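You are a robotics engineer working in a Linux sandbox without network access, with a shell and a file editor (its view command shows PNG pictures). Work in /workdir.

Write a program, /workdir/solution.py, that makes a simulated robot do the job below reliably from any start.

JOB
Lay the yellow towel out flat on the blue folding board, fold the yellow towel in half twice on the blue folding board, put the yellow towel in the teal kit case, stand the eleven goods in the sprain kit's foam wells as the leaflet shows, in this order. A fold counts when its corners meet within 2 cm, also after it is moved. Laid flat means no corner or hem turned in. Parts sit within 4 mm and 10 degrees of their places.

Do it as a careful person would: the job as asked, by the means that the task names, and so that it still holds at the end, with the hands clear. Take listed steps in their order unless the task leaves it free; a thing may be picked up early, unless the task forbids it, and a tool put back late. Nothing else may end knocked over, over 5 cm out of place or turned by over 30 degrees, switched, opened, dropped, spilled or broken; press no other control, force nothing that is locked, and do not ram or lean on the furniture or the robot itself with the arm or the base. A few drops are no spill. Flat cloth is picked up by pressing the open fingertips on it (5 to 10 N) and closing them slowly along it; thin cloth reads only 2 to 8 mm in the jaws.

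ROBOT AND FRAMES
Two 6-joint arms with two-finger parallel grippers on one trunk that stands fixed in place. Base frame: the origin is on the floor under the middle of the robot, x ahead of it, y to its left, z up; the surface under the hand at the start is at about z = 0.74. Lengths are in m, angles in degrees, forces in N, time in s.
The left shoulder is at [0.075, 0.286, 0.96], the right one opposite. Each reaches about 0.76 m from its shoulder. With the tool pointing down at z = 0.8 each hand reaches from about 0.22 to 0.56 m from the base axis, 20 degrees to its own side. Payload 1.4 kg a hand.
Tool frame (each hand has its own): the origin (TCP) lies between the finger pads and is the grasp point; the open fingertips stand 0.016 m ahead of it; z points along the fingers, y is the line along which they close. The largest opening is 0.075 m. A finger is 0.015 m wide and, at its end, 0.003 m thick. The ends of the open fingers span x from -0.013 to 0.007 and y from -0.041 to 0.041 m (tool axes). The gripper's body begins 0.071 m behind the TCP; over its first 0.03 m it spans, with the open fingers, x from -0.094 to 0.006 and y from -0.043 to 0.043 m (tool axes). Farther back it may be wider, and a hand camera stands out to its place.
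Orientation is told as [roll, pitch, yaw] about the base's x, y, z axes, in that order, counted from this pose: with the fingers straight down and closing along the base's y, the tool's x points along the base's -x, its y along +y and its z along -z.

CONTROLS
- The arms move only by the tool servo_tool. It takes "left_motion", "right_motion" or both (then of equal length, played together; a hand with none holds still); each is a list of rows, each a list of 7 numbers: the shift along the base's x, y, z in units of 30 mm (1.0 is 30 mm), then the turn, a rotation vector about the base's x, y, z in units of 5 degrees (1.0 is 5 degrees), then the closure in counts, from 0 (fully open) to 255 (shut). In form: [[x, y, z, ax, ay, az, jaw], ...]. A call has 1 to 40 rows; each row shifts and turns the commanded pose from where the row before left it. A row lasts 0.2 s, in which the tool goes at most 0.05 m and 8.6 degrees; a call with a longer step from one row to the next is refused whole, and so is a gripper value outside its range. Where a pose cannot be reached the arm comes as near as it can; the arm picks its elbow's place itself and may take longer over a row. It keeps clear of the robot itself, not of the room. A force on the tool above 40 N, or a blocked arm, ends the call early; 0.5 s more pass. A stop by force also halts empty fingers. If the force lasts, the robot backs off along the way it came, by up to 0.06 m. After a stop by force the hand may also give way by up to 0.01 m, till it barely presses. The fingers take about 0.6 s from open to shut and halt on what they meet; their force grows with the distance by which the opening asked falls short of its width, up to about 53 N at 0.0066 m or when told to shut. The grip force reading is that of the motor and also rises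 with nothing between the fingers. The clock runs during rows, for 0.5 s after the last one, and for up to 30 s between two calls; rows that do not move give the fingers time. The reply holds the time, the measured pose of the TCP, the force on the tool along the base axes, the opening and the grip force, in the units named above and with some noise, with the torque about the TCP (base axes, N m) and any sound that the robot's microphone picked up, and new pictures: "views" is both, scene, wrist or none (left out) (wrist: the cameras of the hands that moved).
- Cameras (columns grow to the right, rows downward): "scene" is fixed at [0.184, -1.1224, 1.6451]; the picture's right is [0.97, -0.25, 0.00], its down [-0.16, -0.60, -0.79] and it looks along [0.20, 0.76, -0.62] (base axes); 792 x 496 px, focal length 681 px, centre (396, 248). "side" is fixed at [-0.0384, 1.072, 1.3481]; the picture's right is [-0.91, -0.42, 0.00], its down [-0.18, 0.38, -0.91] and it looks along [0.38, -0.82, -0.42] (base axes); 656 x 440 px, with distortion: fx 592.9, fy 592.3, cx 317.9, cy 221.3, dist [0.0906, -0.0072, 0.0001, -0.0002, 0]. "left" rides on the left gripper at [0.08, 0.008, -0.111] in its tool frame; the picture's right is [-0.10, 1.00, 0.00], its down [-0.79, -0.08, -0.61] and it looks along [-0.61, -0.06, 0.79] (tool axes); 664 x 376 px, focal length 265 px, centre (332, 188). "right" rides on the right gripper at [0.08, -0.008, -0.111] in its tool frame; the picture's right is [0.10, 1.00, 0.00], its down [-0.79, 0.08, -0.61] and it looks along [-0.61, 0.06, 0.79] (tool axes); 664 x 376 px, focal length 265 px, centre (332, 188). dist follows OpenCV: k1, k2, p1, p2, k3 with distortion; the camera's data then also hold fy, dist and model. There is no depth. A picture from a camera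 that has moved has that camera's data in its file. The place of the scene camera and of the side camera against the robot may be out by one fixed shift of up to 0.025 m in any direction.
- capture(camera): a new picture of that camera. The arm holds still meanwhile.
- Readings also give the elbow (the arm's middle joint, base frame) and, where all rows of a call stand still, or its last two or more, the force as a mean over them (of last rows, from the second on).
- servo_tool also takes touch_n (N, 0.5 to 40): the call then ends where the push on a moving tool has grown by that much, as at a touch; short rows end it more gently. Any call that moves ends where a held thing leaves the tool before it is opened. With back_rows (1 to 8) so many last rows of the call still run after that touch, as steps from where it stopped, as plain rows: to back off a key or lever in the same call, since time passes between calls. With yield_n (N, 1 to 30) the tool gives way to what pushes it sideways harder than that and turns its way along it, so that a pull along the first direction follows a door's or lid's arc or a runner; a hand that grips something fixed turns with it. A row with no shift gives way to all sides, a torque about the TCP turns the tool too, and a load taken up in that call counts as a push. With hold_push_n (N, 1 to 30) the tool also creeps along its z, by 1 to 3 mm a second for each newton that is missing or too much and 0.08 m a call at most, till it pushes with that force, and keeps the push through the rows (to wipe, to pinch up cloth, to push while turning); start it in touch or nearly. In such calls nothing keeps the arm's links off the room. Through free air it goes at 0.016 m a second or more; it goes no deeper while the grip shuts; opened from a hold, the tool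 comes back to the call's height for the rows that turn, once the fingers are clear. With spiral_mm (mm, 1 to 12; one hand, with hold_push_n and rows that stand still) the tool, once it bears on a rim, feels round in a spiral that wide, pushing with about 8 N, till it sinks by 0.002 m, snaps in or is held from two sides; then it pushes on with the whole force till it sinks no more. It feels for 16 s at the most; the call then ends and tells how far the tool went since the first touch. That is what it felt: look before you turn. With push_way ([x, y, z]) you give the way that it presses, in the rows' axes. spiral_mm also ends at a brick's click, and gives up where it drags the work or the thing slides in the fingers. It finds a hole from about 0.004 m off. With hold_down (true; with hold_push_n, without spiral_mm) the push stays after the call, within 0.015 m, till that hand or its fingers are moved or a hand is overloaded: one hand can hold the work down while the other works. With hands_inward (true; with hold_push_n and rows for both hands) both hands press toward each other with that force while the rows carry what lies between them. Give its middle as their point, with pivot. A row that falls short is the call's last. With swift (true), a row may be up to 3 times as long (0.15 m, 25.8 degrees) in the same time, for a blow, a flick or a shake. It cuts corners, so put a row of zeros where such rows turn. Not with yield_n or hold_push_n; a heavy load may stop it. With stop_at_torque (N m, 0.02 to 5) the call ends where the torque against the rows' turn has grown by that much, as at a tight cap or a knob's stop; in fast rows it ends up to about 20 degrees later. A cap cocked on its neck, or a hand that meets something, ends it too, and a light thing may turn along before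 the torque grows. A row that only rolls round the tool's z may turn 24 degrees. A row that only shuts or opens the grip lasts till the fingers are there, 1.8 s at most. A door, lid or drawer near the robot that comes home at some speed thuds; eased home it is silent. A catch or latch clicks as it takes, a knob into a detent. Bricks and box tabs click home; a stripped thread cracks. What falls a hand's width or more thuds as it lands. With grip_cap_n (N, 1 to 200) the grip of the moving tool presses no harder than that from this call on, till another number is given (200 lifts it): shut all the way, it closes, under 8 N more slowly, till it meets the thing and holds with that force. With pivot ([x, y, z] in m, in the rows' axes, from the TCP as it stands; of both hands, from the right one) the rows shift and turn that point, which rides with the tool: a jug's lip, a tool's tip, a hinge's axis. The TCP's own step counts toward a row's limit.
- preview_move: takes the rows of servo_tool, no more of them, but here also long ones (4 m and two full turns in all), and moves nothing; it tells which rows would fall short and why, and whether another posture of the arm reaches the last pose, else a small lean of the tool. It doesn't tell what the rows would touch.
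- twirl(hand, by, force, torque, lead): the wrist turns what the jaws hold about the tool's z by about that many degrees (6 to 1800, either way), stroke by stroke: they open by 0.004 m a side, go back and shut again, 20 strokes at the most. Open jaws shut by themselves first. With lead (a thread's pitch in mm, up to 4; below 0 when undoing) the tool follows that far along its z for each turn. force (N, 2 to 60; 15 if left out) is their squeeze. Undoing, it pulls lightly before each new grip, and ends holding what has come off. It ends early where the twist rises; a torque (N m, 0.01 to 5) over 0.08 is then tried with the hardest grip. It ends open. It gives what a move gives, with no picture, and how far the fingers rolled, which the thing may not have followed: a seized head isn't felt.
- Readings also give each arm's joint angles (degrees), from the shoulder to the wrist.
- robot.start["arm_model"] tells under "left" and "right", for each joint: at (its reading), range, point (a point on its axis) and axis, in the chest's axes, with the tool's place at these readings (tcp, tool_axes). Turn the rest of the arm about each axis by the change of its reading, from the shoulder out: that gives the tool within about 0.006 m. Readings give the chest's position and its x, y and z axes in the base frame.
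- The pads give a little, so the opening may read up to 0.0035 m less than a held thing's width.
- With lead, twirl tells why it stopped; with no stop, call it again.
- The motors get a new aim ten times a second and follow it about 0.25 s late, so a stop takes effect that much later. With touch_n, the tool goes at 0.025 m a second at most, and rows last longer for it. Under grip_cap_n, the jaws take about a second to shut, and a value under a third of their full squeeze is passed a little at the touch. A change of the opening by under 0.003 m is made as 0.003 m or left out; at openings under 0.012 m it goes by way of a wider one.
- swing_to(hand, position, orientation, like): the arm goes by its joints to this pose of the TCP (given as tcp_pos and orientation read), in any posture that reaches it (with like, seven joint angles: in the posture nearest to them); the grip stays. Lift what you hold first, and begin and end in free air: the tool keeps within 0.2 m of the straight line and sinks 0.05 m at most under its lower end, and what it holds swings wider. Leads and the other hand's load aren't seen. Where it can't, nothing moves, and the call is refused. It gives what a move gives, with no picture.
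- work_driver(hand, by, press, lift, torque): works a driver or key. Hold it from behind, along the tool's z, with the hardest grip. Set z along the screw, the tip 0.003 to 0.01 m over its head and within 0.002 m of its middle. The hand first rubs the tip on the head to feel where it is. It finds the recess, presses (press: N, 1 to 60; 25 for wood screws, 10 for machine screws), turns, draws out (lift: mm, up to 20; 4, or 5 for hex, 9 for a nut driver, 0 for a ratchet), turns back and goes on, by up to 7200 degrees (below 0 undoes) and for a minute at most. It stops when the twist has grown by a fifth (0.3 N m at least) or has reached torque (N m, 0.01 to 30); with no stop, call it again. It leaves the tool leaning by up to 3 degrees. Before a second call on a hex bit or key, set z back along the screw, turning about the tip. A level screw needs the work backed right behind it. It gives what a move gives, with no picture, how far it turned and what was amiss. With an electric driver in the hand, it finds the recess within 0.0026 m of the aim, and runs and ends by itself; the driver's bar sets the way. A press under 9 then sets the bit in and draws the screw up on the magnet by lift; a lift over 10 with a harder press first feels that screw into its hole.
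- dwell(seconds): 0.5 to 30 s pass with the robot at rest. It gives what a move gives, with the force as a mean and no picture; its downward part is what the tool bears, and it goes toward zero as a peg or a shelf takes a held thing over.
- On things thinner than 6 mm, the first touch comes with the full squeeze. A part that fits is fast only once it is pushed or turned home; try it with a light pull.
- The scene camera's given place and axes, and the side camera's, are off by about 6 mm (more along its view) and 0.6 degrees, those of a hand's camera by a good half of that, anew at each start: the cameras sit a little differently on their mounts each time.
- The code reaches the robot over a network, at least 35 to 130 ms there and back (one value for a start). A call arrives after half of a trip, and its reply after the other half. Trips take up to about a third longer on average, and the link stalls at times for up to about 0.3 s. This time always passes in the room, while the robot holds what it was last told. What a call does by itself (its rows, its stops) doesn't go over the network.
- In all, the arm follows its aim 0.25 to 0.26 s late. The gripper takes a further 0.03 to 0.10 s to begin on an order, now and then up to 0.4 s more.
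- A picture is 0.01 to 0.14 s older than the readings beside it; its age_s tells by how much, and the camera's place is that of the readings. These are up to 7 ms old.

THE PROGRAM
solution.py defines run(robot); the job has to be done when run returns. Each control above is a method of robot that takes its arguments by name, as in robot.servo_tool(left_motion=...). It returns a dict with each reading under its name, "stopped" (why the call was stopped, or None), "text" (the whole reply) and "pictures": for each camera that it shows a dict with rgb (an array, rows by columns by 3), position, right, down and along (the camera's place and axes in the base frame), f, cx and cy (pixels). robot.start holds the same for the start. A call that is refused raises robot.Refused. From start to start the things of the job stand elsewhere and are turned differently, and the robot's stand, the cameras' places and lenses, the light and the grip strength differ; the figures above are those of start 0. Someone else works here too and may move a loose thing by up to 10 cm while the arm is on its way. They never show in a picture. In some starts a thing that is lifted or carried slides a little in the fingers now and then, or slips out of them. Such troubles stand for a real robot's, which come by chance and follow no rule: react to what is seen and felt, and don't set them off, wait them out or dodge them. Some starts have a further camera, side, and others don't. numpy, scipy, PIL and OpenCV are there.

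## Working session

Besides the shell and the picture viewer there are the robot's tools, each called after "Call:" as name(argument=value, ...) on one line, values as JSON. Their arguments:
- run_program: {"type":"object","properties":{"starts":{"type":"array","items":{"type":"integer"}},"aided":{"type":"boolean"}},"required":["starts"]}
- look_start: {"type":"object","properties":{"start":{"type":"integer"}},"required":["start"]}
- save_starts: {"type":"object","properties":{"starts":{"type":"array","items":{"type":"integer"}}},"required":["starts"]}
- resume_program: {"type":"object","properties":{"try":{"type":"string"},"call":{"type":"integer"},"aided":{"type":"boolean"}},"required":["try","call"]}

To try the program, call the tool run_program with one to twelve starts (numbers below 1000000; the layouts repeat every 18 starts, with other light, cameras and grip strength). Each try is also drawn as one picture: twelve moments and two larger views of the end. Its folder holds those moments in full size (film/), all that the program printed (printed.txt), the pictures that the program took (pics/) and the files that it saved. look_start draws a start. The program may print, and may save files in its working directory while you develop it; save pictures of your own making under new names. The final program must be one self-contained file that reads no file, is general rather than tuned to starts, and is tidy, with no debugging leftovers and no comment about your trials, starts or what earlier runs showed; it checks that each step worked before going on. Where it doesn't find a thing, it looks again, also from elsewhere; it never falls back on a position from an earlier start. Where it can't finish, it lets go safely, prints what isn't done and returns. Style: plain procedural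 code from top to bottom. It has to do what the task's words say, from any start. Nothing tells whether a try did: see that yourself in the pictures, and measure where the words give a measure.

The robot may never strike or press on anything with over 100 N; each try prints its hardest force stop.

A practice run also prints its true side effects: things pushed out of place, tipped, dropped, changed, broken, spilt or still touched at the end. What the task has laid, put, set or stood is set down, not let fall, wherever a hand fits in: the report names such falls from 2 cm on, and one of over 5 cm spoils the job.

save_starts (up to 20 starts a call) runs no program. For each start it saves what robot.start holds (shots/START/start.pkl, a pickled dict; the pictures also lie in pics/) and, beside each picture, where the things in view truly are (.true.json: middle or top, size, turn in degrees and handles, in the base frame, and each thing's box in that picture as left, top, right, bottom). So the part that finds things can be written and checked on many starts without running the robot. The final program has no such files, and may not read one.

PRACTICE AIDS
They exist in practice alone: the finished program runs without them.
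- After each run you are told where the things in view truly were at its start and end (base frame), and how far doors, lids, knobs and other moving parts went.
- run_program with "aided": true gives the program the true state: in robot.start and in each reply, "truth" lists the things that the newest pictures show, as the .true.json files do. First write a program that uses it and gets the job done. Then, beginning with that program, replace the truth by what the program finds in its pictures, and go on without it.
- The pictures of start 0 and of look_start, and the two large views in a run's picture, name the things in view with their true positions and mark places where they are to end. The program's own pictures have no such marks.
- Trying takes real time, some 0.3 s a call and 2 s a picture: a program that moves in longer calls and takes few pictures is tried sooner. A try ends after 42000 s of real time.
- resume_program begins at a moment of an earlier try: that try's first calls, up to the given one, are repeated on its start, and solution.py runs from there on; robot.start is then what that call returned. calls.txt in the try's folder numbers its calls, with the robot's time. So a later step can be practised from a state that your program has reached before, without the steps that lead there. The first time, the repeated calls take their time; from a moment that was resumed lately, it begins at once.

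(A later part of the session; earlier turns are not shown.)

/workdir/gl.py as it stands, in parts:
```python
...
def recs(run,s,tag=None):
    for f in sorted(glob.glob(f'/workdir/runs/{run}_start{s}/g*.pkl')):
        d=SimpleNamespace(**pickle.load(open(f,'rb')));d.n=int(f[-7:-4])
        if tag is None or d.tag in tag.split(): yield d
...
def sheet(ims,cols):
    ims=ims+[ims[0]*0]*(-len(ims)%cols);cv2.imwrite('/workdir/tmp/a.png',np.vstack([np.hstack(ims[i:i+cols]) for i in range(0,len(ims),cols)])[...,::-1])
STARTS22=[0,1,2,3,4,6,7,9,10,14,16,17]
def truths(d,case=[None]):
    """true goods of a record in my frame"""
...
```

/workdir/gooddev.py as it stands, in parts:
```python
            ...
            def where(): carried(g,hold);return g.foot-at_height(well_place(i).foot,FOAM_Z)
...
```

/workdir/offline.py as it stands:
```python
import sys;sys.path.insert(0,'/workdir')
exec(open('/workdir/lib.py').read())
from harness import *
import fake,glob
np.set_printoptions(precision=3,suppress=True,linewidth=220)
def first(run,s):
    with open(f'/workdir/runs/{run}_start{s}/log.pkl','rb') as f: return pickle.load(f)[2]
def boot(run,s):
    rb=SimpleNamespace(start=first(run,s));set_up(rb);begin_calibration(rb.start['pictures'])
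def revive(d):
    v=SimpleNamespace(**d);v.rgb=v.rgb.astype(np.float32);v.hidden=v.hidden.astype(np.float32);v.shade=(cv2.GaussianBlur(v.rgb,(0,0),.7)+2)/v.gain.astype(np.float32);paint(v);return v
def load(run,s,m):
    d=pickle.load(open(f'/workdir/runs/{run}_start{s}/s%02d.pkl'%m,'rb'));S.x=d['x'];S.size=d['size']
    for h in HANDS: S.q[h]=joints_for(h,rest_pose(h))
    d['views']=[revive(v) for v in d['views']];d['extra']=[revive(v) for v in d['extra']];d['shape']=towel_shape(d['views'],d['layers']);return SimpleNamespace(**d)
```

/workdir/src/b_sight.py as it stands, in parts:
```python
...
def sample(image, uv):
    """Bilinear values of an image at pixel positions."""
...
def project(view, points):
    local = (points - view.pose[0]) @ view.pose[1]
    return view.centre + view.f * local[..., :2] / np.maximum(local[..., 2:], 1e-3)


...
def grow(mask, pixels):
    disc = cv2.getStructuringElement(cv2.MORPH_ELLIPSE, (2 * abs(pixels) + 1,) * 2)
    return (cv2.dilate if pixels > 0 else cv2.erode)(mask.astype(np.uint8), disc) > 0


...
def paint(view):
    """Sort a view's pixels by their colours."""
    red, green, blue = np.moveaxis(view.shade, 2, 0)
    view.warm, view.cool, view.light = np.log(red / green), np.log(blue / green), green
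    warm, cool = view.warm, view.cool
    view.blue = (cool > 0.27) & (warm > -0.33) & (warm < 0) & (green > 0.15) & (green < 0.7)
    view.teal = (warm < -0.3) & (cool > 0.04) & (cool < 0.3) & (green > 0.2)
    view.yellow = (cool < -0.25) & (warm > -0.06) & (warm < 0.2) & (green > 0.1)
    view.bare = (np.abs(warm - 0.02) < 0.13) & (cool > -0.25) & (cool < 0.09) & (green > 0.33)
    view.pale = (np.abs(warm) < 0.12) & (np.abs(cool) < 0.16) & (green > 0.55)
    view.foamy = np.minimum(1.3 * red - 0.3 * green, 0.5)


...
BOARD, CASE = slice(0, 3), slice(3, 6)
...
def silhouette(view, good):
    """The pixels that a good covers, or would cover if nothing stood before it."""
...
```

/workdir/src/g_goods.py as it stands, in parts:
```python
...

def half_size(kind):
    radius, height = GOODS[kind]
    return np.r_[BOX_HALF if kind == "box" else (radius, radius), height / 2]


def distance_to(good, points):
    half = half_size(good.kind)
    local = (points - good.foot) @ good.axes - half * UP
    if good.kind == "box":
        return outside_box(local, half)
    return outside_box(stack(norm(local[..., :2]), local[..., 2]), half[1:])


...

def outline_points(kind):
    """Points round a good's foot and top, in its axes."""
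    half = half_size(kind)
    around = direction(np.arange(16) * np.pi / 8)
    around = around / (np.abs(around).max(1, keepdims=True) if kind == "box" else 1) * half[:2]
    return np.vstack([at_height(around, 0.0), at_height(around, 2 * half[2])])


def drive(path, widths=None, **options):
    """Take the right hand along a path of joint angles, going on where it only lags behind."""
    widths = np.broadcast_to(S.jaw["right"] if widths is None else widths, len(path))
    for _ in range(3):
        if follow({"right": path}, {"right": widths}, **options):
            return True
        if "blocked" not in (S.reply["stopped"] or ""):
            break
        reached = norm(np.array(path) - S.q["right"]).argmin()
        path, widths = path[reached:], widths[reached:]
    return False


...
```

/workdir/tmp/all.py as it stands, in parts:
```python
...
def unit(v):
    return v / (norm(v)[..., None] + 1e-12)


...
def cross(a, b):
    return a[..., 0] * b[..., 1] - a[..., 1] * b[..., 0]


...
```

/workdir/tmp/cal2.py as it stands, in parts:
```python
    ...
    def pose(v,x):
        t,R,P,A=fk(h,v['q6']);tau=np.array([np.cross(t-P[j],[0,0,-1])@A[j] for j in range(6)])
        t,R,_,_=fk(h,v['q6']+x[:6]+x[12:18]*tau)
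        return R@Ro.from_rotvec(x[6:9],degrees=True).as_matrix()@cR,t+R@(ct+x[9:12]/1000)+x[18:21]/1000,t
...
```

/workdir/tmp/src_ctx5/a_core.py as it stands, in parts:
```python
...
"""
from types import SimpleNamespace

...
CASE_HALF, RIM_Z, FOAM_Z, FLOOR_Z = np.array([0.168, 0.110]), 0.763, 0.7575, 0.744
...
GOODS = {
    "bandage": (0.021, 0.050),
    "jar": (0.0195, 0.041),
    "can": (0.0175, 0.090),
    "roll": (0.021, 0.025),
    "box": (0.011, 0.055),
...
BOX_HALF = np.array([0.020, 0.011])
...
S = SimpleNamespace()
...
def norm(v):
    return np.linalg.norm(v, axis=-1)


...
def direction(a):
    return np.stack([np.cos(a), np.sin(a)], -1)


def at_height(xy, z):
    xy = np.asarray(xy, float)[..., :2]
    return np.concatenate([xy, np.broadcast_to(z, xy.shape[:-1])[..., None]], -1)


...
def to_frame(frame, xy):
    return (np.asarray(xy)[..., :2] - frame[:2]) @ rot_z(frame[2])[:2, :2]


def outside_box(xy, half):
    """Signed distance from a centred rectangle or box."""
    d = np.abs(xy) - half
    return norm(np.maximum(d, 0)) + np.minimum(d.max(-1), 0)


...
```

View /workdir/tmp/a.png

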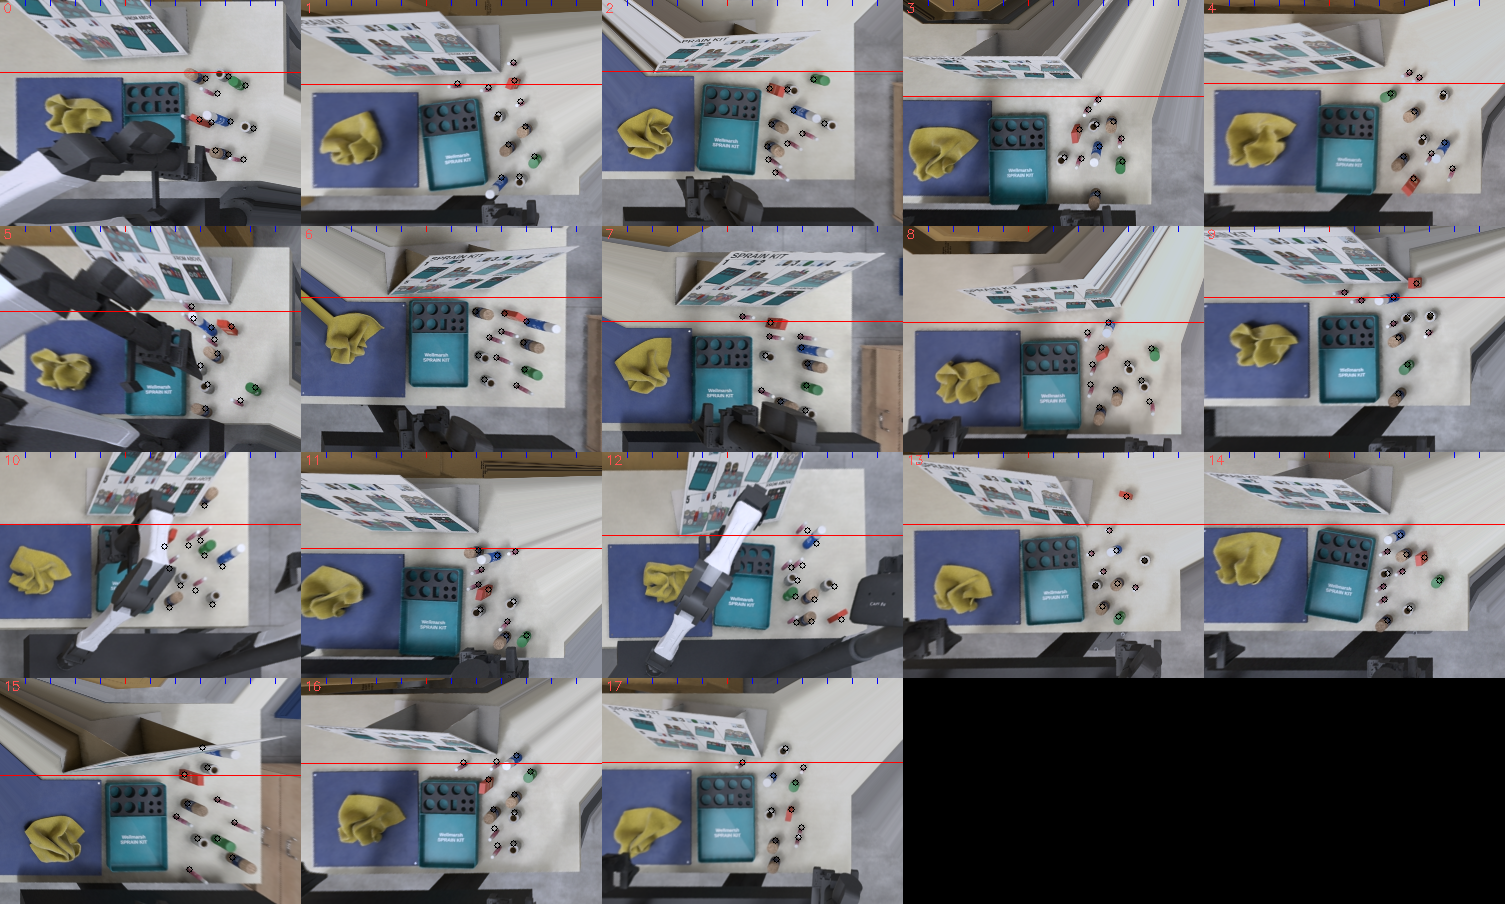

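```bash
cd /workdir && cat > src/f_goods_sight.py <<'E'


# -------------------------------------------------------------------------------------- seeing the goods
# A good has a kind, a foot (the middle of its underside) and axes, of which z runs from its foot to its top.
# Its pose is found by moving a coloured model of it until that covers the most pixels of the same colours.

# Each kind's profile from the middle of its foot to that of its top: share of its width, height, colour so far.
PROFILES = {
    "bandage": [(1, 0, "beige"), (1, 0.013, "beige"), (1, 0.031, "navy"), (1, 0.05, "beige"), (0, 0.05, "beige")],
    "jar": [(0.97, 0, "green"), (0.97, 0.041, "green"), (0, 0.041, "green")],
    "can": [(1, 0, "white"), (1, 0.003, "white"), (1, 0.06, "blue"), (0.94, 0.09, "white"), (0, 0.09, "white")],
    "roll": [(0.6, 0, "brown"), (1, 0, "white"), (1, 0.025, "grey"), (0.6, 0.025, "white"), (0, 0.025, "brown")],
    "box": [(1, 0, "red"), (1, 0.055, "red"), (0, 0.055, "red")],
    "vial": [(1, 0, "pink"), (1, 0.043, "pink"), (0.75, 0.043, "pink"), (0.75, 0.052, "white"), (0, 0.052, "white")],
}
MAIN_COLOUR = {"bandage": "beige", "jar": "green", "can": "blue", "roll": "brown", "box": "red", "vial": "pink"}

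# Each colour's ranges of warmth, coolness and light, the mix of red, green and blue that measures it, and its weight.
COLOURS = {
    "beige": ((0.08, 0.26), (-0.22, -0.06), (0.12, 1.1), (1, 0, -1), 1),
    "navy": ((-0.7, 0.05), (0.22, 0.9), (0.0, 0.4), (-1, 0, 1), 0.7),
    "green": ((-2, -0.2), (-1.2, -0.14), (0.08, 1.1), (-0.5, 1, -0.5), 1),
    "blue": ((-2, -0.3), (0.38, 1.5), (0.08, 0.8), (0, -1, 1), 1),
    "brown": ((0.1, 0.5), (-0.9, -0.16), (0.0, 0.32), (-0.2, -0.2, -0.2), 1.5),
    "red": ((0.45, 2), (-0.6, 0.06), (0.05, 0.9), (1, -1, 0), 1),
    "pink": ((0.2, 0.85), (0.08, 0.5), (0.1, 1.1), (1, -1, 0), 1),
    "white": ((-0.08, 0.04), (0.03, 0.11), (0.25, 2), None, 0.3),
    "grey": ((-0.07, 0.05), (-0.05, 0.085), (0.2, 0.68), None, 0.4),
}


def half_size(kind):
    radius, height = GOODS[kind]
    return np.r_[BOX_HALF if kind == "box" else (radius, radius), height / 2]


def girth(kind, angles):
    """Points round a good's cross-section."""
    around = direction(angles)
    return around / (np.abs(around).max(-1, keepdims=True) if kind == "box" else 1) * half_size(kind)[:2]


def outline_points(kind):
    """Points round a good's foot and top, in its axes."""
    return np.vstack([at_height(girth(kind, np.arange(16) * np.pi / 8), z) for z in (0.0, GOODS[kind][1])])


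def middle_of(good):
    return good.foot + good.axes[:, 2] * GOODS[good.kind][1] / 2


@cache
def surface(kind, step):
    """For each part of a good its colour, points all over it, and the outward area that each point stands for."""
    parts, start = [], np.zeros(2)
    for *end, colour in PROFILES[kind]:
        size = half_size(kind)[:2].mean()
        count = int(np.pi * (start[0] + end[0]) * size * norm((end - start) * [size, 1]) / step ** 2) + 8
        along, angles = (np.arange(count)[:, None] + 0.5) / count, np.arange(count) * 2.39996
        points, beside, ahead = (at_height(spot[:, :1] * girth(kind, angles + turn), spot[:, 1])
                                 for shift, turn in ((0, 0), (0, 1e-4), (1e-4, 0))
                                 for spot in [start + (along + shift) * (end - start)])
        parts.append((colour, points, np.cross(beside - points, ahead - points) * 2e8 * np.pi / count))
        start = np.array(end)
    return parts


def pixels_in(view, colour):
    ranges = zip((view.warm, view.cool, view.light), COLOURS[colour])
    return np.all([(values > low) & (values < high) for values, (low, high) in ranges], 0)


def likeness(view, colour):
    """From 1 where a picture shows a colour to -1 where it does not, passing 0 halfway across each edge."""
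    if colour not in view.likeness:
        own, mix = pixels_in(view, colour), COLOURS[colour][3]
        like = 2.0 * own - 1
        if mix:
            amount = view.shade @ np.float32(mix) + 0.5 * (colour == "brown")
            peak = cv2.dilate(amount * own, np.ones((7, 7)))
            like = np.where(own & grow(own, -2), 1, np.clip(4 * amount / np.maximum(peak, 1e-6) - 2, -1, 1))
            like[(peak <= 0) | (amount > 1.3 * peak)] = -1
        view.likeness[colour] = cv2.GaussianBlur(like.astype(np.float32), (0, 0), 0.8)
    return view.likeness[colour]


def evidence(view, good):
    """What a picture tells about each of a good's colours, leaving out what others of the goods hide or mimic."""
    distance = norm(middle_of(good) - view.pose[0])
    others = [other for other in S.goods if other is not good
              and (other.kind == good.kind or norm(middle_of(other) - view.pose[0]) < distance)]
    free = ~grow(sum(silhouette(view, other) for other in others) + np.zeros_like(view.hidden) > 0, 2) & (view.hidden == 0)
    free[[0, -1]] = free[:, [0, -1]] = False
    return {colour: np.dstack([likeness(view, colour) * free, free]) * np.float32(COLOURS[colour][4])
            for *_, colour in PROFILES[good.kind]}


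def coverage(good, feet, axes, views, maps, step):
    """For many poses and each view: the pixels that agree less those that don't, those seen, and all of them."""
    totals = np.zeros((len(views), len(feet), 3))
    sunk = FOAM_Z if outside_box(to_frame(S.x[CASE], good.foot), CASE_HALF) < 0 else 0
    for colour, points, areas in surface(good.kind, step):
        for total, view, known in zip(totals, views, maps):
            facing = (areas * ((view.pose[0] - good.foot) @ good.axes - points)).sum(1) > -0.4 * norm(areas) * norm(view.pose[0] - good.foot)
            facing |= np.ptp(axes, axis=0).max() > 0.5
            spots = feet[:, None] + points[facing] @ axes.transpose(0, 2, 1)
            sight = view.pose[0] - spots
            pixels = np.maximum((areas[facing] @ axes.transpose(0, 2, 1) * sight).sum(2), 0) * view.f ** 2
            pixels *= np.clip((spots[..., 2] - sunk) / 0.002 + 0.5, 0, 1) / np.maximum(-sight @ view.pose[1][:, 2], 0.03) ** 3
            total[:, :2] += (pixels[..., None] * sample(known[colour], project(view, spots))).sum(1)
            total[:, 2] += pixels.sum(1) * COLOURS[colour][4]
    return totals


def fit_good(good, views, freedoms, pivot=None, step=0.002):
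    """Move a good to where the pictures show it; each freedom is a likely shift and turn about the pivot."""
    maps, freedoms = [evidence(view, good) for view in views], np.array(freedoms, float)
    pivot, chance = middle_of(good) if pivot is None else pivot, np.random.default_rng(0)
    mean, root = np.zeros(len(freedoms)), np.eye(len(freedoms))

    def poses(amounts):
        moves = amounts @ freedoms
        turns = Rotation.from_rotvec(moves[:, 3:]).as_matrix()
        return pivot + moves[:, :3] + turns @ (good.foot - pivot), turns @ good.axes

    for rounds in range(12):
        steps = chance.normal(size=(8 * len(mean) + 8, len(mean))) @ root
        trials = mean + np.vstack([steps, -steps])
        totals = coverage(good, *poses(trials), views, maps, step * (2 if rounds < 5 else 1))
        scores = (totals[..., 0] / (0.3 * np.sqrt(totals[..., 2].mean(1, keepdims=True)) + 1)).sum(0)
        best = trials[np.argsort(np.log1p(trials ** 2 / 4).sum(1) * 2.5 - scores)[:len(trials) // 5]]
        root = np.linalg.cholesky(0.25 * root.T @ root + 0.75 * (best - mean).T @ (best - mean) / len(best)).T
        mean = best.mean(0)
    feet, axes = poses(mean[None])
    agree, seen, whole = coverage(good, feet, axes, views, maps, step)[:, 0].T
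    good.foot, good.axes, good.shown = feet[0], axes[0], (seen / (whole + 1e-6)).max()
    good.match = (agree / (whole + 1e-6)).sum() / ((seen / (whole + 1e-6)).sum() + 0.05)
    return good.match
E
sed -i 's/^from types import SimpleNamespace/from functools import cache\nfrom types import SimpleNamespace/' src/a_core.py
python3 - <<'E'
import re
s=open('/workdir/src/g_goods.py').read()
a=s.index('def half_size');b=s.index('def distance_to');s=s[:a]+s[b:]
a=s.index('def outline_points');b=s.index('def drive');s=s[:a]+s[b:]
open('/workdir/src/g_goods.py','w').write(s)
s=open('/workdir/src/b_sight.py').read()
s=s.replace("    view.foamy = np.minimum(1.3 * red - 0.3 * green, 0.5)\n","    view.foamy, view.likeness = np.minimum(1.3 * red - 0.3 * green, 0.5), {}\n")
open('/workdir/src/b_sight.py','w').write(s)
E
cat > tmp/v5.py <<'E'
exec(open('/workdir/gl.py').read())
ims=[]
for s,tag in ((2,'above'),(14,'well'),(7,'above')):
    R=[d for d in recs('022',s,tag)];rows=[[],[]]
    for k in GOODS:
        d=[d for d in R if d.kind==k][0];v=revive(d.view);cs=list(dict.fromkeys([MAIN_COLOUR[k]]+[p[2] for p in PROFILES[k]]))
        m=np.dstack([likeness(v,c)*127+127 for c in cs]+[v.light*0]*(3-len(cs))).astype(np.uint8)
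        rows[0].append(np.ascontiguousarray(d.view['rgb'][0:220,222:442]));rows[1].append(np.ascontiguousarray(m[0:220,222:442]))
    ims+=rows[0]+rows[1]
sheet(ims,6)
E
python3 tmp/v5.py; python3 --version
```

```text
Python 3.13.15
```

View /workdir/tmp/a.png

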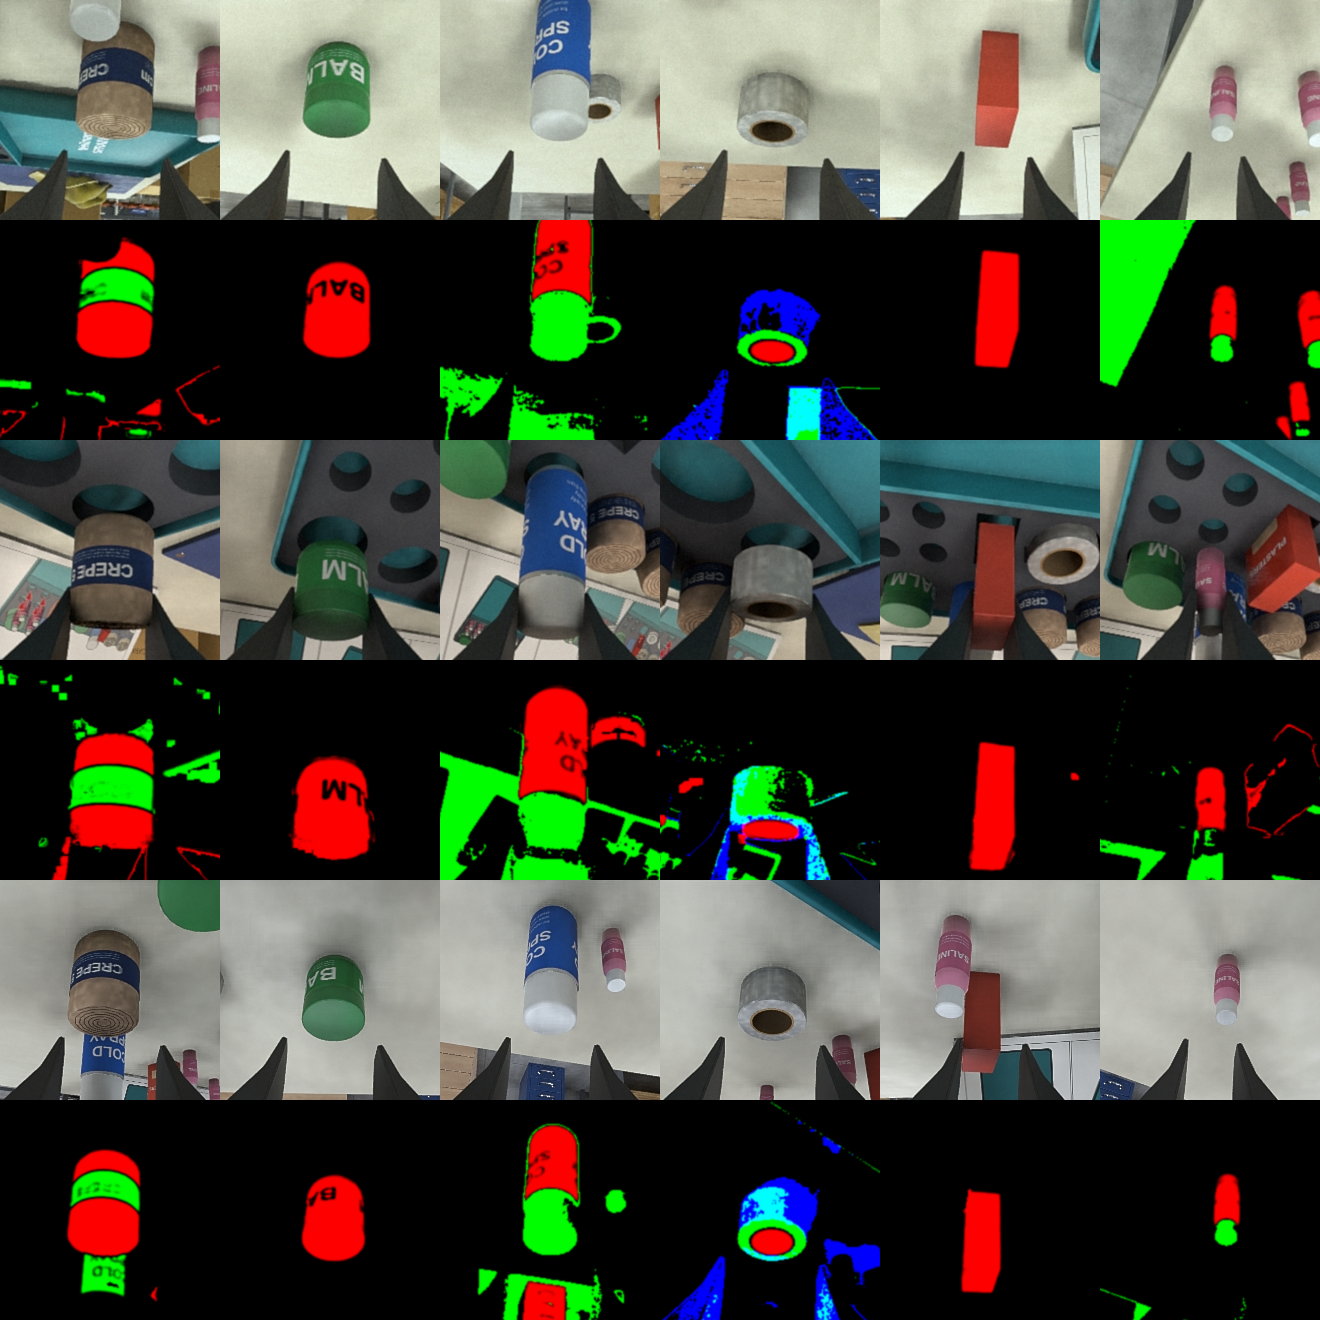

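```bash
cd /workdir && python3 - <<'E'
s=open('/workdir/src/f_goods_sight.py').read()
s=s.replace('"can": [(1, 0, "white"), (1, 0.003, "white"), (1, 0.06, "blue")','"can": [(1, 0, "blue"), (1, 0.06, "blue")')
s=s.replace('"grey": ((-0.07, 0.05), (-0.05, 0.085), (0.2, 0.68), None, 0.4)','"grey": ((-0.07, 0.05), (-0.05, 0.1), (0.2, 0.76), None, 0.4)')
open('/workdir/src/f_goods_sight.py','w').write(s)
E
cat > tmp/h1.py <<'E'
exec(open('/workdir/gl.py').read())
import copy,time
def draw(v,g,col=(255,255,0),im=None):
    im=v.rgb.astype(np.uint8).copy() if im is None else im
    cv2.drawContours(im,cv2.findContours(silhouette(v,g).astype(np.uint8),cv2.RETR_EXTERNAL,cv2.CHAIN_APPROX_NONE)[0],-1,col);return im
if __name__=='__main__':
  out=[];t0=time.time()
  for s in STARTS22:
    for d in recs('022',s,'well'):
        S.x=d.x;S.goods=d.goods;g=d.target;T=[t for t in truths(d) if t.kind==g.kind and norm(t.centre-middle_of(g))<.02]
        if not T or not d.case_seen: continue
        t=min(T,key=lambda t:norm(t.centre-middle_of(g)));v=revive(d.view);a=d.tool[1];c0=middle_of(g);fw=unit(np.cross(a[:,1],UP));z=np.zeros(3)
        F=[np.r_[.005*UP,z],np.r_[.004*fw,z],np.r_[.002*a[:,1],z],np.r_[z,.05*a[:,1]]]
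        fit_good(g,[v],F,d.tool[0]+a@PAD)
        B=np.array([fw,a[:,1],UP]);ray=unit(t.centre-v.pose[0]);C=np.array([ray,a[:,1],np.cross(ray,a[:,1])])
        out.append((g.kind,s,d.n,B@(c0-t.centre)*1e3,B@(middle_of(g)-t.centre)*1e3,C@(middle_of(g)-t.centre)*1e3,np.arcsin(g.axes[:,2]@fw)/DEG,t.tilt,g.match,g.shown))
  print((time.time()-t0)/len(out))
  for k in GOODS:
    o=[x for x in out if x[0]==k];f=lambda i:np.array([x[i] for x in o]);mad=lambda a:(1.48*np.median(abs(a-np.median(a,0)),0)).round(1)
    print(k,len(o),'kin',np.median(f(3),0).round(1),mad(f(3)),'fit',np.median(f(4),0).round(1),mad(f(4)),'ray',np.median(f(5),0).round(1),mad(f(5)),'tilt',np.median(f(6)).round(1),mad(f(6)),'match',np.percentile(f(8),[0,50]).round(2),f(9).min().round(2))
  for x in out:
    if norm(x[4])>4 or abs(abs(x[6])-x[7])>5 or norm(x[3])>5: print(*x[:3],*[np.round(a,1) for a in x[3:8]],round(x[8],2))
E
python3 tmp/h1.py
```

```text
0.11114430587563738
bandage 31 kin [1.3 0.2 1.6] [1.9 1.9 1.6] fit [ 3.5  0.3 -0.6] [1.7 0.6 1.2] ray [3.7 0.3 0.7] [2.1 0.6 0.5] tilt 3.7 1.7 match [0.57 0.79] 0.68
jar 14 kin [ 0.2 -0.   0.6] [1.3 1.5 0.5] fit [ 2.6  0.4 -2.5] [1.2 0.4 1.2] ray [ 3.6  0.4 -0.8] [1.2 0.4 0.8] tilt 1.0 1.7 match [0.69 0.76] 0.91
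can 16 kin [0.8 0.5 0.7] [1.2 1.4 1.3] fit [-0.7  0.2  4.4] [2.2 0.5 1.7] ray [-2.7  0.2  3.1] [2.3 0.5 1.1] tilt 0.3 1.4 match [0.5  0.71] 0.92
roll 36 kin [1.  0.6 0.8] [1.5 1.4 1.1] fit [-0.2 -0.2  0.9] [2.3 0.8 1.9] ray [-0.6 -0.2  0.8] [2.8 0.8 0.5] tilt -4.4 2.3 match [0.08 0.45] 0.04
box 16 kin [1.  0.  0.4] [1.  1.2 1. ] fit [ 2.2  0.3 -2. ] [1.  0.7 1. ] ray [ 3.1  0.3 -0.5] [1.3 0.7 0.8] tilt 0.2 2.0 match [0.74 0.87] 0.72
vial 36 kin [0.3 0.2 0.4] [1.4 1.1 0.7] fit [ 2.2  0.  -2.6] [1.5 0.6 0.7] ray [ 3.2  0.  -0.5] [1.5 0.6 0.4] tilt -1.5 1.0 match [0.38 0.73] 0.1
bandage 0 7 [5.9 3.2 4. ] [ 4.9  1.1 -1.4] [5.1 1.1 0.5] 5.2 1 0.79
bandage 0 9 [ 2.3 -1.2 -0.1] [ 2.9  0.6 -0.9] [3.1 0.6 0.1] 8.2 2 0.76
bandage 0 12 [ 3.9 -2.5  2. ] [ 2.9 -0.7 -0.6] [ 2.8 -0.7  0.5] 6.1 0 0.8
bandage 0 14 [ 5.5  0.9 -0.5] [ 3.9  0.7 -0.5] [4.  0.7 0.6] 6.9 2 0.75
jar 0 17 [ 1.3 -2.1  1.4] [ 6.1 -1.  -5.5] [ 7.6 -1.  -3.2] 12.2 1 0.69
can 0 22 [-8.7  0.9 -7.1] [10.2 -0.  -9.8] [13.7 -0.  -3.4] -23.1 37 0.5
bandage 1 7 [-3.7  1.8  3.6] [ 6.   0.9 -4. ] [ 7.2  0.9 -0.3] 5.0 1 0.74
bandage 1 11 [ 1.5 -2.   2.6] [ 5.3  0.2 -2.5] [5.8 0.2 0.8] 2.9 0 0.8
bandage 2 7 [-1.   0.9  7.7] [ 4.6  0.1 -0.2] [4.5 0.1 1.1] 1.8 3 0.77
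bandage 2 12 [0.3 2.3 0.9] [ 4.9  0.3 -0.9] [4.9 0.3 1. ] 5.4 1 0.76
bandage 2 14 [-0.5 -1.1  0.5] [ 4.3  0.  -1. ] [4.3 0.  0.8] 6.6 1 0.79
can 2 22 [ 1.1 -0.5 -0.1] [ 0.  -0.6  4.4] [-2.2 -0.6  3.8] 0.4 0 0.71
roll 2 25 [-1.1  1.5  2.9] [ 0.4 -0.7  0.1] [ 0.3 -0.7  0.3] -6.8 0 0.08
roll 2 29 [ 0.6 -0.9  0.9] [ 3.7 -1.4 -1. ] [ 3.7 -1.4  0.7] -2.2 1 0.29
vial 2 39 [ 5.8 -0.2 -1.1] [ 3.   0.  -2.7] [ 4.1  0.  -0.3] -0.2 1 0.77
vial 2 51 [ 0.3 -1.6 -0.3] [ 2.6 -0.  -3.4] [ 4.2 -0.  -0.9] -1.0 2 0.77
vial 2 55 [3.4 2.  0.3] [ 3.9  0.5 -4.3] [ 5.8  0.5 -1. ] -1.8 1 0.74
bandage 3 7 [-4.9  3.6  2.6] [ 1.7  0.1 -0.5] [1.8 0.1 0.3] 2.8 1 0.8
roll 3 19 [-0.4  1.   2.6] [-2.8  0.2  2.8] [-3.9  0.2  0.6] -7.0 0 0.56
roll 3 23 [ 3.4 -2.7  2.4] [-4.4 -0.7  7. ] [-8.3 -0.7  0.8] -6.6 1 0.71
bandage 4 7 [ 1.4 -0.9  1.7] [ 4.9 -0.3 -2.2] [ 5.2 -0.3  1. ] 4.1 1 0.8
bandage 4 10 [2.4 2.2 0.3] [ 5.7 -0.1 -3.8] [ 6.9 -0.1  0.7] 3.0 1 0.79
jar 4 17 [ 0.4  0.  -0.4] [ 3.   0.7 -2.9] [ 4.2  0.7 -0.6] 1.1 1 0.78
can 4 21 [ 1.1 -1.8 -0.2] [-1.1 -1.3  4.5] [-4.  -1.3  2.6] 0.8 2 0.75
roll 4 27 [ 2.1 -0.8  0.8] [-2.3 -0.3  3.7] [-4.1 -0.3  1.7] -5.0 0 0.7
jar 6 20 [0.1 0.3 0.3] [ 8.3  0.7 -7.5] [10.5  0.7 -4. ] 15.4 0 0.69
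jar 6 22 [ 0.7 -0.1  0.2] [ 15.7   0.4 -12.7] [19.3  0.4 -5.9] 7.4 1 0.72
can 6 25 [ 2.3 -4.4  1.6] [-1.7 -0.7  4.4] [-3.2 -0.7  3.5] -1.5 2 0.72
roll 6 28 [-0.4  1.5  2.1] [ 0.8 -0.6  0.5] [ 0.5 -0.6  0.7] -6.2 0 0.43
roll 6 30 [ 2.1 -0.4  0.7] [ 6.5 -1.9 -1.3] [ 6.4 -1.9  1.3] -4.2 2 0.45
roll 6 32 [-0.4 -0.6  0.4] [ 1.5 -0.3  0.7] [ 1.1 -0.3  1.2] -7.5 1 0.35
roll 6 36 [0.1 1.1 0.3] [ 1.6 -0.2 -0.1] [ 1.5 -0.2  0.5] -8.2 1 0.36
roll 6 38 [ 1.1 -2.2  1.1] [ 0.8 -1.1  1.6] [ 0.  -1.1  1.8] -8.7 1 0.25
roll 6 40 [-0.3  1.5 -0.4] [ 2.9 -1.4 -0. ] [ 2.6 -1.4  1.2] -7.2 1 0.41
box 6 44 [ 2.  -0.4 -1.9] [ 4.  -0.3 -2. ] [ 4.4 -0.3 -0.9] 2.9 1 0.89
box 6 46 [-0.4  1.5 -0.2] [ 3.2  0.7 -2.4] [ 3.7  0.7 -1.5] 2.2 0 0.88
vial 6 51 [0.2 1.  0.5] [ 3.9 -0.4 -2.9] [ 4.8 -0.4 -0.8] -2.5 0 0.67
bandage 7 11 [-0.4  1.5  3.9] [ 4.7  0.5 -2.5] [5.3 0.5 0.2] 1.2 2 0.8
roll 7 32 [ 1.4  2.9 -6.2] [ 3.8  1.7 -7.1] [8.1 1.7 0.7] 3.1 6 0.32
box 7 38 [-0.8 -4.4  2.9] [ 2.9  0.3 -1.3] [3.2 0.3 0.1] -0.5 1 0.8
bandage 9 11 [2.6 1.6 1.2] [ 6.1  1.2 -3. ] [6.8 1.2 0.7] 3.6 1 0.83
bandage 9 14 [-1. -1. -1.] [ 4.6  0.7 -3.1] [ 5.6  0.7 -0.2] 4.7 1 0.83
roll 9 25 [ 2.6 -0.5  2.5] [-2.1 -0.2  3.5] [-3.7 -0.2  1.6] -5.6 1 0.44
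roll 9 29 [ 1.4 -1.8  1.3] [ 4.9 -1.9 -2.1] [ 5.1 -1.9  1.1] -0.6 0 0.59
vial 9 37 [1.1 2.2 0.8] [ 3.2 -0.6 -2.6] [ 4.1 -0.6  0.1] -2.2 2 0.73
jar 10 15 [0.7 2.1 0.9] [ 6.5  1.2 -5.5] [ 8.3  1.2 -2. ] 1.6 0 0.75
can 10 18 [0.7 0.9 0.6] [-3.2  0.4  6. ] [-5.3  0.4  4.2] -1.2 1 0.68
can 10 20 [ 1.2  0.8 -0.1] [-2.5  0.9  4.7] [-4.2  0.9  3.4] -0.7 1 0.67
can 10 22 [0.2 2.  0.8] [-3.3  1.1  5.5] [-5.2  1.1  3.8] -1.0 1 0.66
roll 10 25 [1.1 5.6 4.2] [0.4 0.3 0.3] [0.3 0.3 0.5] -3.7 1 0.42
roll 10 28 [2.3 1.7 1.5] [-0.5  0.5  1. ] [-0.9  0.5  0.7] -7.1 1 0.32
box 10 36 [2.1 1.  1.2] [ 6.7  0.8 -6.2] [ 8.8  0.8 -2.4] 1.5 0 0.82
vial 10 39 [2.7 1.7 0.8] [ 3.4  0.2 -3.6] [ 4.8  0.2 -1.2] -1.0 0 0.78
vial 10 44 [ 0.8 -0.3 -0.8] [ 4.1 -0.3 -3.6] [ 5.4 -0.3 -0.7] -0.0 1 0.74
vial 10 47 [2.1 0.2 1.4] [ 3.2  1.  -3.1] [ 4.4  1.  -0.8] -1.6 1 0.58
bandage 14 7 [1.6 0.7 1.5] [ 2.4  0.  -0.4] [2.4 0.  0.3] 5.5 0 0.81
bandage 14 9 [ 4.  -0.1  3.2] [ 3.6  0.4 -0.7] [3.7 0.4 0.2] 3.6 2 0.82
jar 14 18 [-2.2 -0.1 -0.9] [ 2.5  0.6 -3.7] [ 4.1  0.6 -1.8] -0.2 1 0.75
can 14 21 [ 0.8 -0.9  0.2] [-2.8 -0.3  5.1] [-5.1 -0.3  2.9] 0.2 1 0.77
roll 14 24 [5.5 1.7 0.5] [ 5.3 -0.6 -1.6] [ 5.5 -0.6  0.8] -5.7 1 0.15
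box 14 35 [3.  0.7 0.5] [ 4.2 -0.5 -3. ] [ 5.1 -0.5  0. ] 0.7 1 0.75
bandage 16 10 [-0.5 -1.1  0.7] [ 5.2 -0.1 -3.6] [ 6.3 -0.1 -0.5] 3.8 1 0.81
can 16 16 [ 0.3 -0.2  1.6] [-2.6  0.   5.5] [-4.5  0.   4.1] -0.2 3 0.66
roll 16 19 [1.  2.1 0.6] [-2.1 -0.1  3. ] [-3.4 -0.1  1.2] -5.9 0 0.41
roll 16 22 [-0.9 -1.3  1.1] [-2.6 -0.   4.8] [-5.3 -0.   0.8] -4.2 1 0.73
roll 16 24 [ 1.8  1.5 -0.1] [-1.5  0.6  4.5] [-4.5  0.6  1.4] -3.2 1 0.68
roll 16 26 [0.6 1.  0.2] [-1.9  0.3  5. ] [-5.1  0.3  1.4] -3.4 2 0.64
box 16 30 [ 0.5 -0.2  0.5] [ 2.9  0.5 -2.8] [ 3.9  0.5 -0.8] -0.5 1 0.74
vial 16 36 [-0.7 -0.8  0.4] [ 4.9  0.  -4.1] [ 6.4  0.  -0.3] -3.0 1 0.65
bandage 17 10 [0.3 1.5 1.2] [ 4.6  1.3 -1.4] [4.8 1.3 0.6] 3.5 1 0.75
can 17 18 [-0.5 -0.8  1.8] [-0.5  0.3  4.4] [-2.9  0.3  3.4] 0.2 1 0.73
roll 17 25 [0.3 0.5 0. ] [-1.3  0.4  1.4] [-1.8  0.4  0.7] -6.0 0 0.43
vial 17 46 [-0.  -0.2  0.1] [ 3.4  0.1 -3.1] [ 4.6  0.1 -0.3] -1.8 1 0.74
vial 17 52 [ 2.8 -0.4  1.6] [ 3.3  1.  -2.6] [ 4.2  1.  -0.4] -1.4 0 0.38
```

```bash
cd /workdir && cat > tmp/v6.py <<'E'
__name__='x';exec(open('/workdir/tmp/h1.py').read())
def overlay(v,g,Z=4,half=55):
    c=project(v,middle_of(g));o=(c-half).astype(int);M=np.float32([[Z,0,-o[0]*Z+(Z-1)/2],[0,Z,-o[1]*Z+(Z-1)/2]])
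    im=cv2.warpAffine((v.shade*260).clip(0,255).astype(np.uint8),M,(2*half*Z,)*2,flags=cv2.INTER_CUBIC)
    for r,z,_ in PROFILES[g.kind]:
        P=g.foot+at_height(r*girth(g.kind,np.arange(48)*np.pi/24),z)@g.axes.T
        for p in (project(v,P)-o)*Z: cv2.circle(im,tuple(p.astype(int).tolist()),1,(255,255,0),-1)
    return im
if True:
  ims=[]
  for s,n in ((7,11),(6,22),(10,20),(16,22),(10,36),(16,36),(14,7),(14,18),(17,18),(2,25),(7,38),(9,37)):
    d=[d for d in recs('022',s,'well') if d.n==n][0]
    S.x=d.x;S.goods=d.goods;g=d.target;t=min([t for t in truths(d) if t.kind==g.kind],key=lambda t:norm(t.centre-middle_of(g)));v=revive(d.view);g.foot+=t.centre-middle_of(g);ims.append(overlay(v,g,3,58 if g.kind!='can' else 87)[:348,:348] if g.kind!='can' else overlay(v,g,2,87))
  sheet(ims,4)
E
python3 tmp/v6.py
```

```text
(no output)
```

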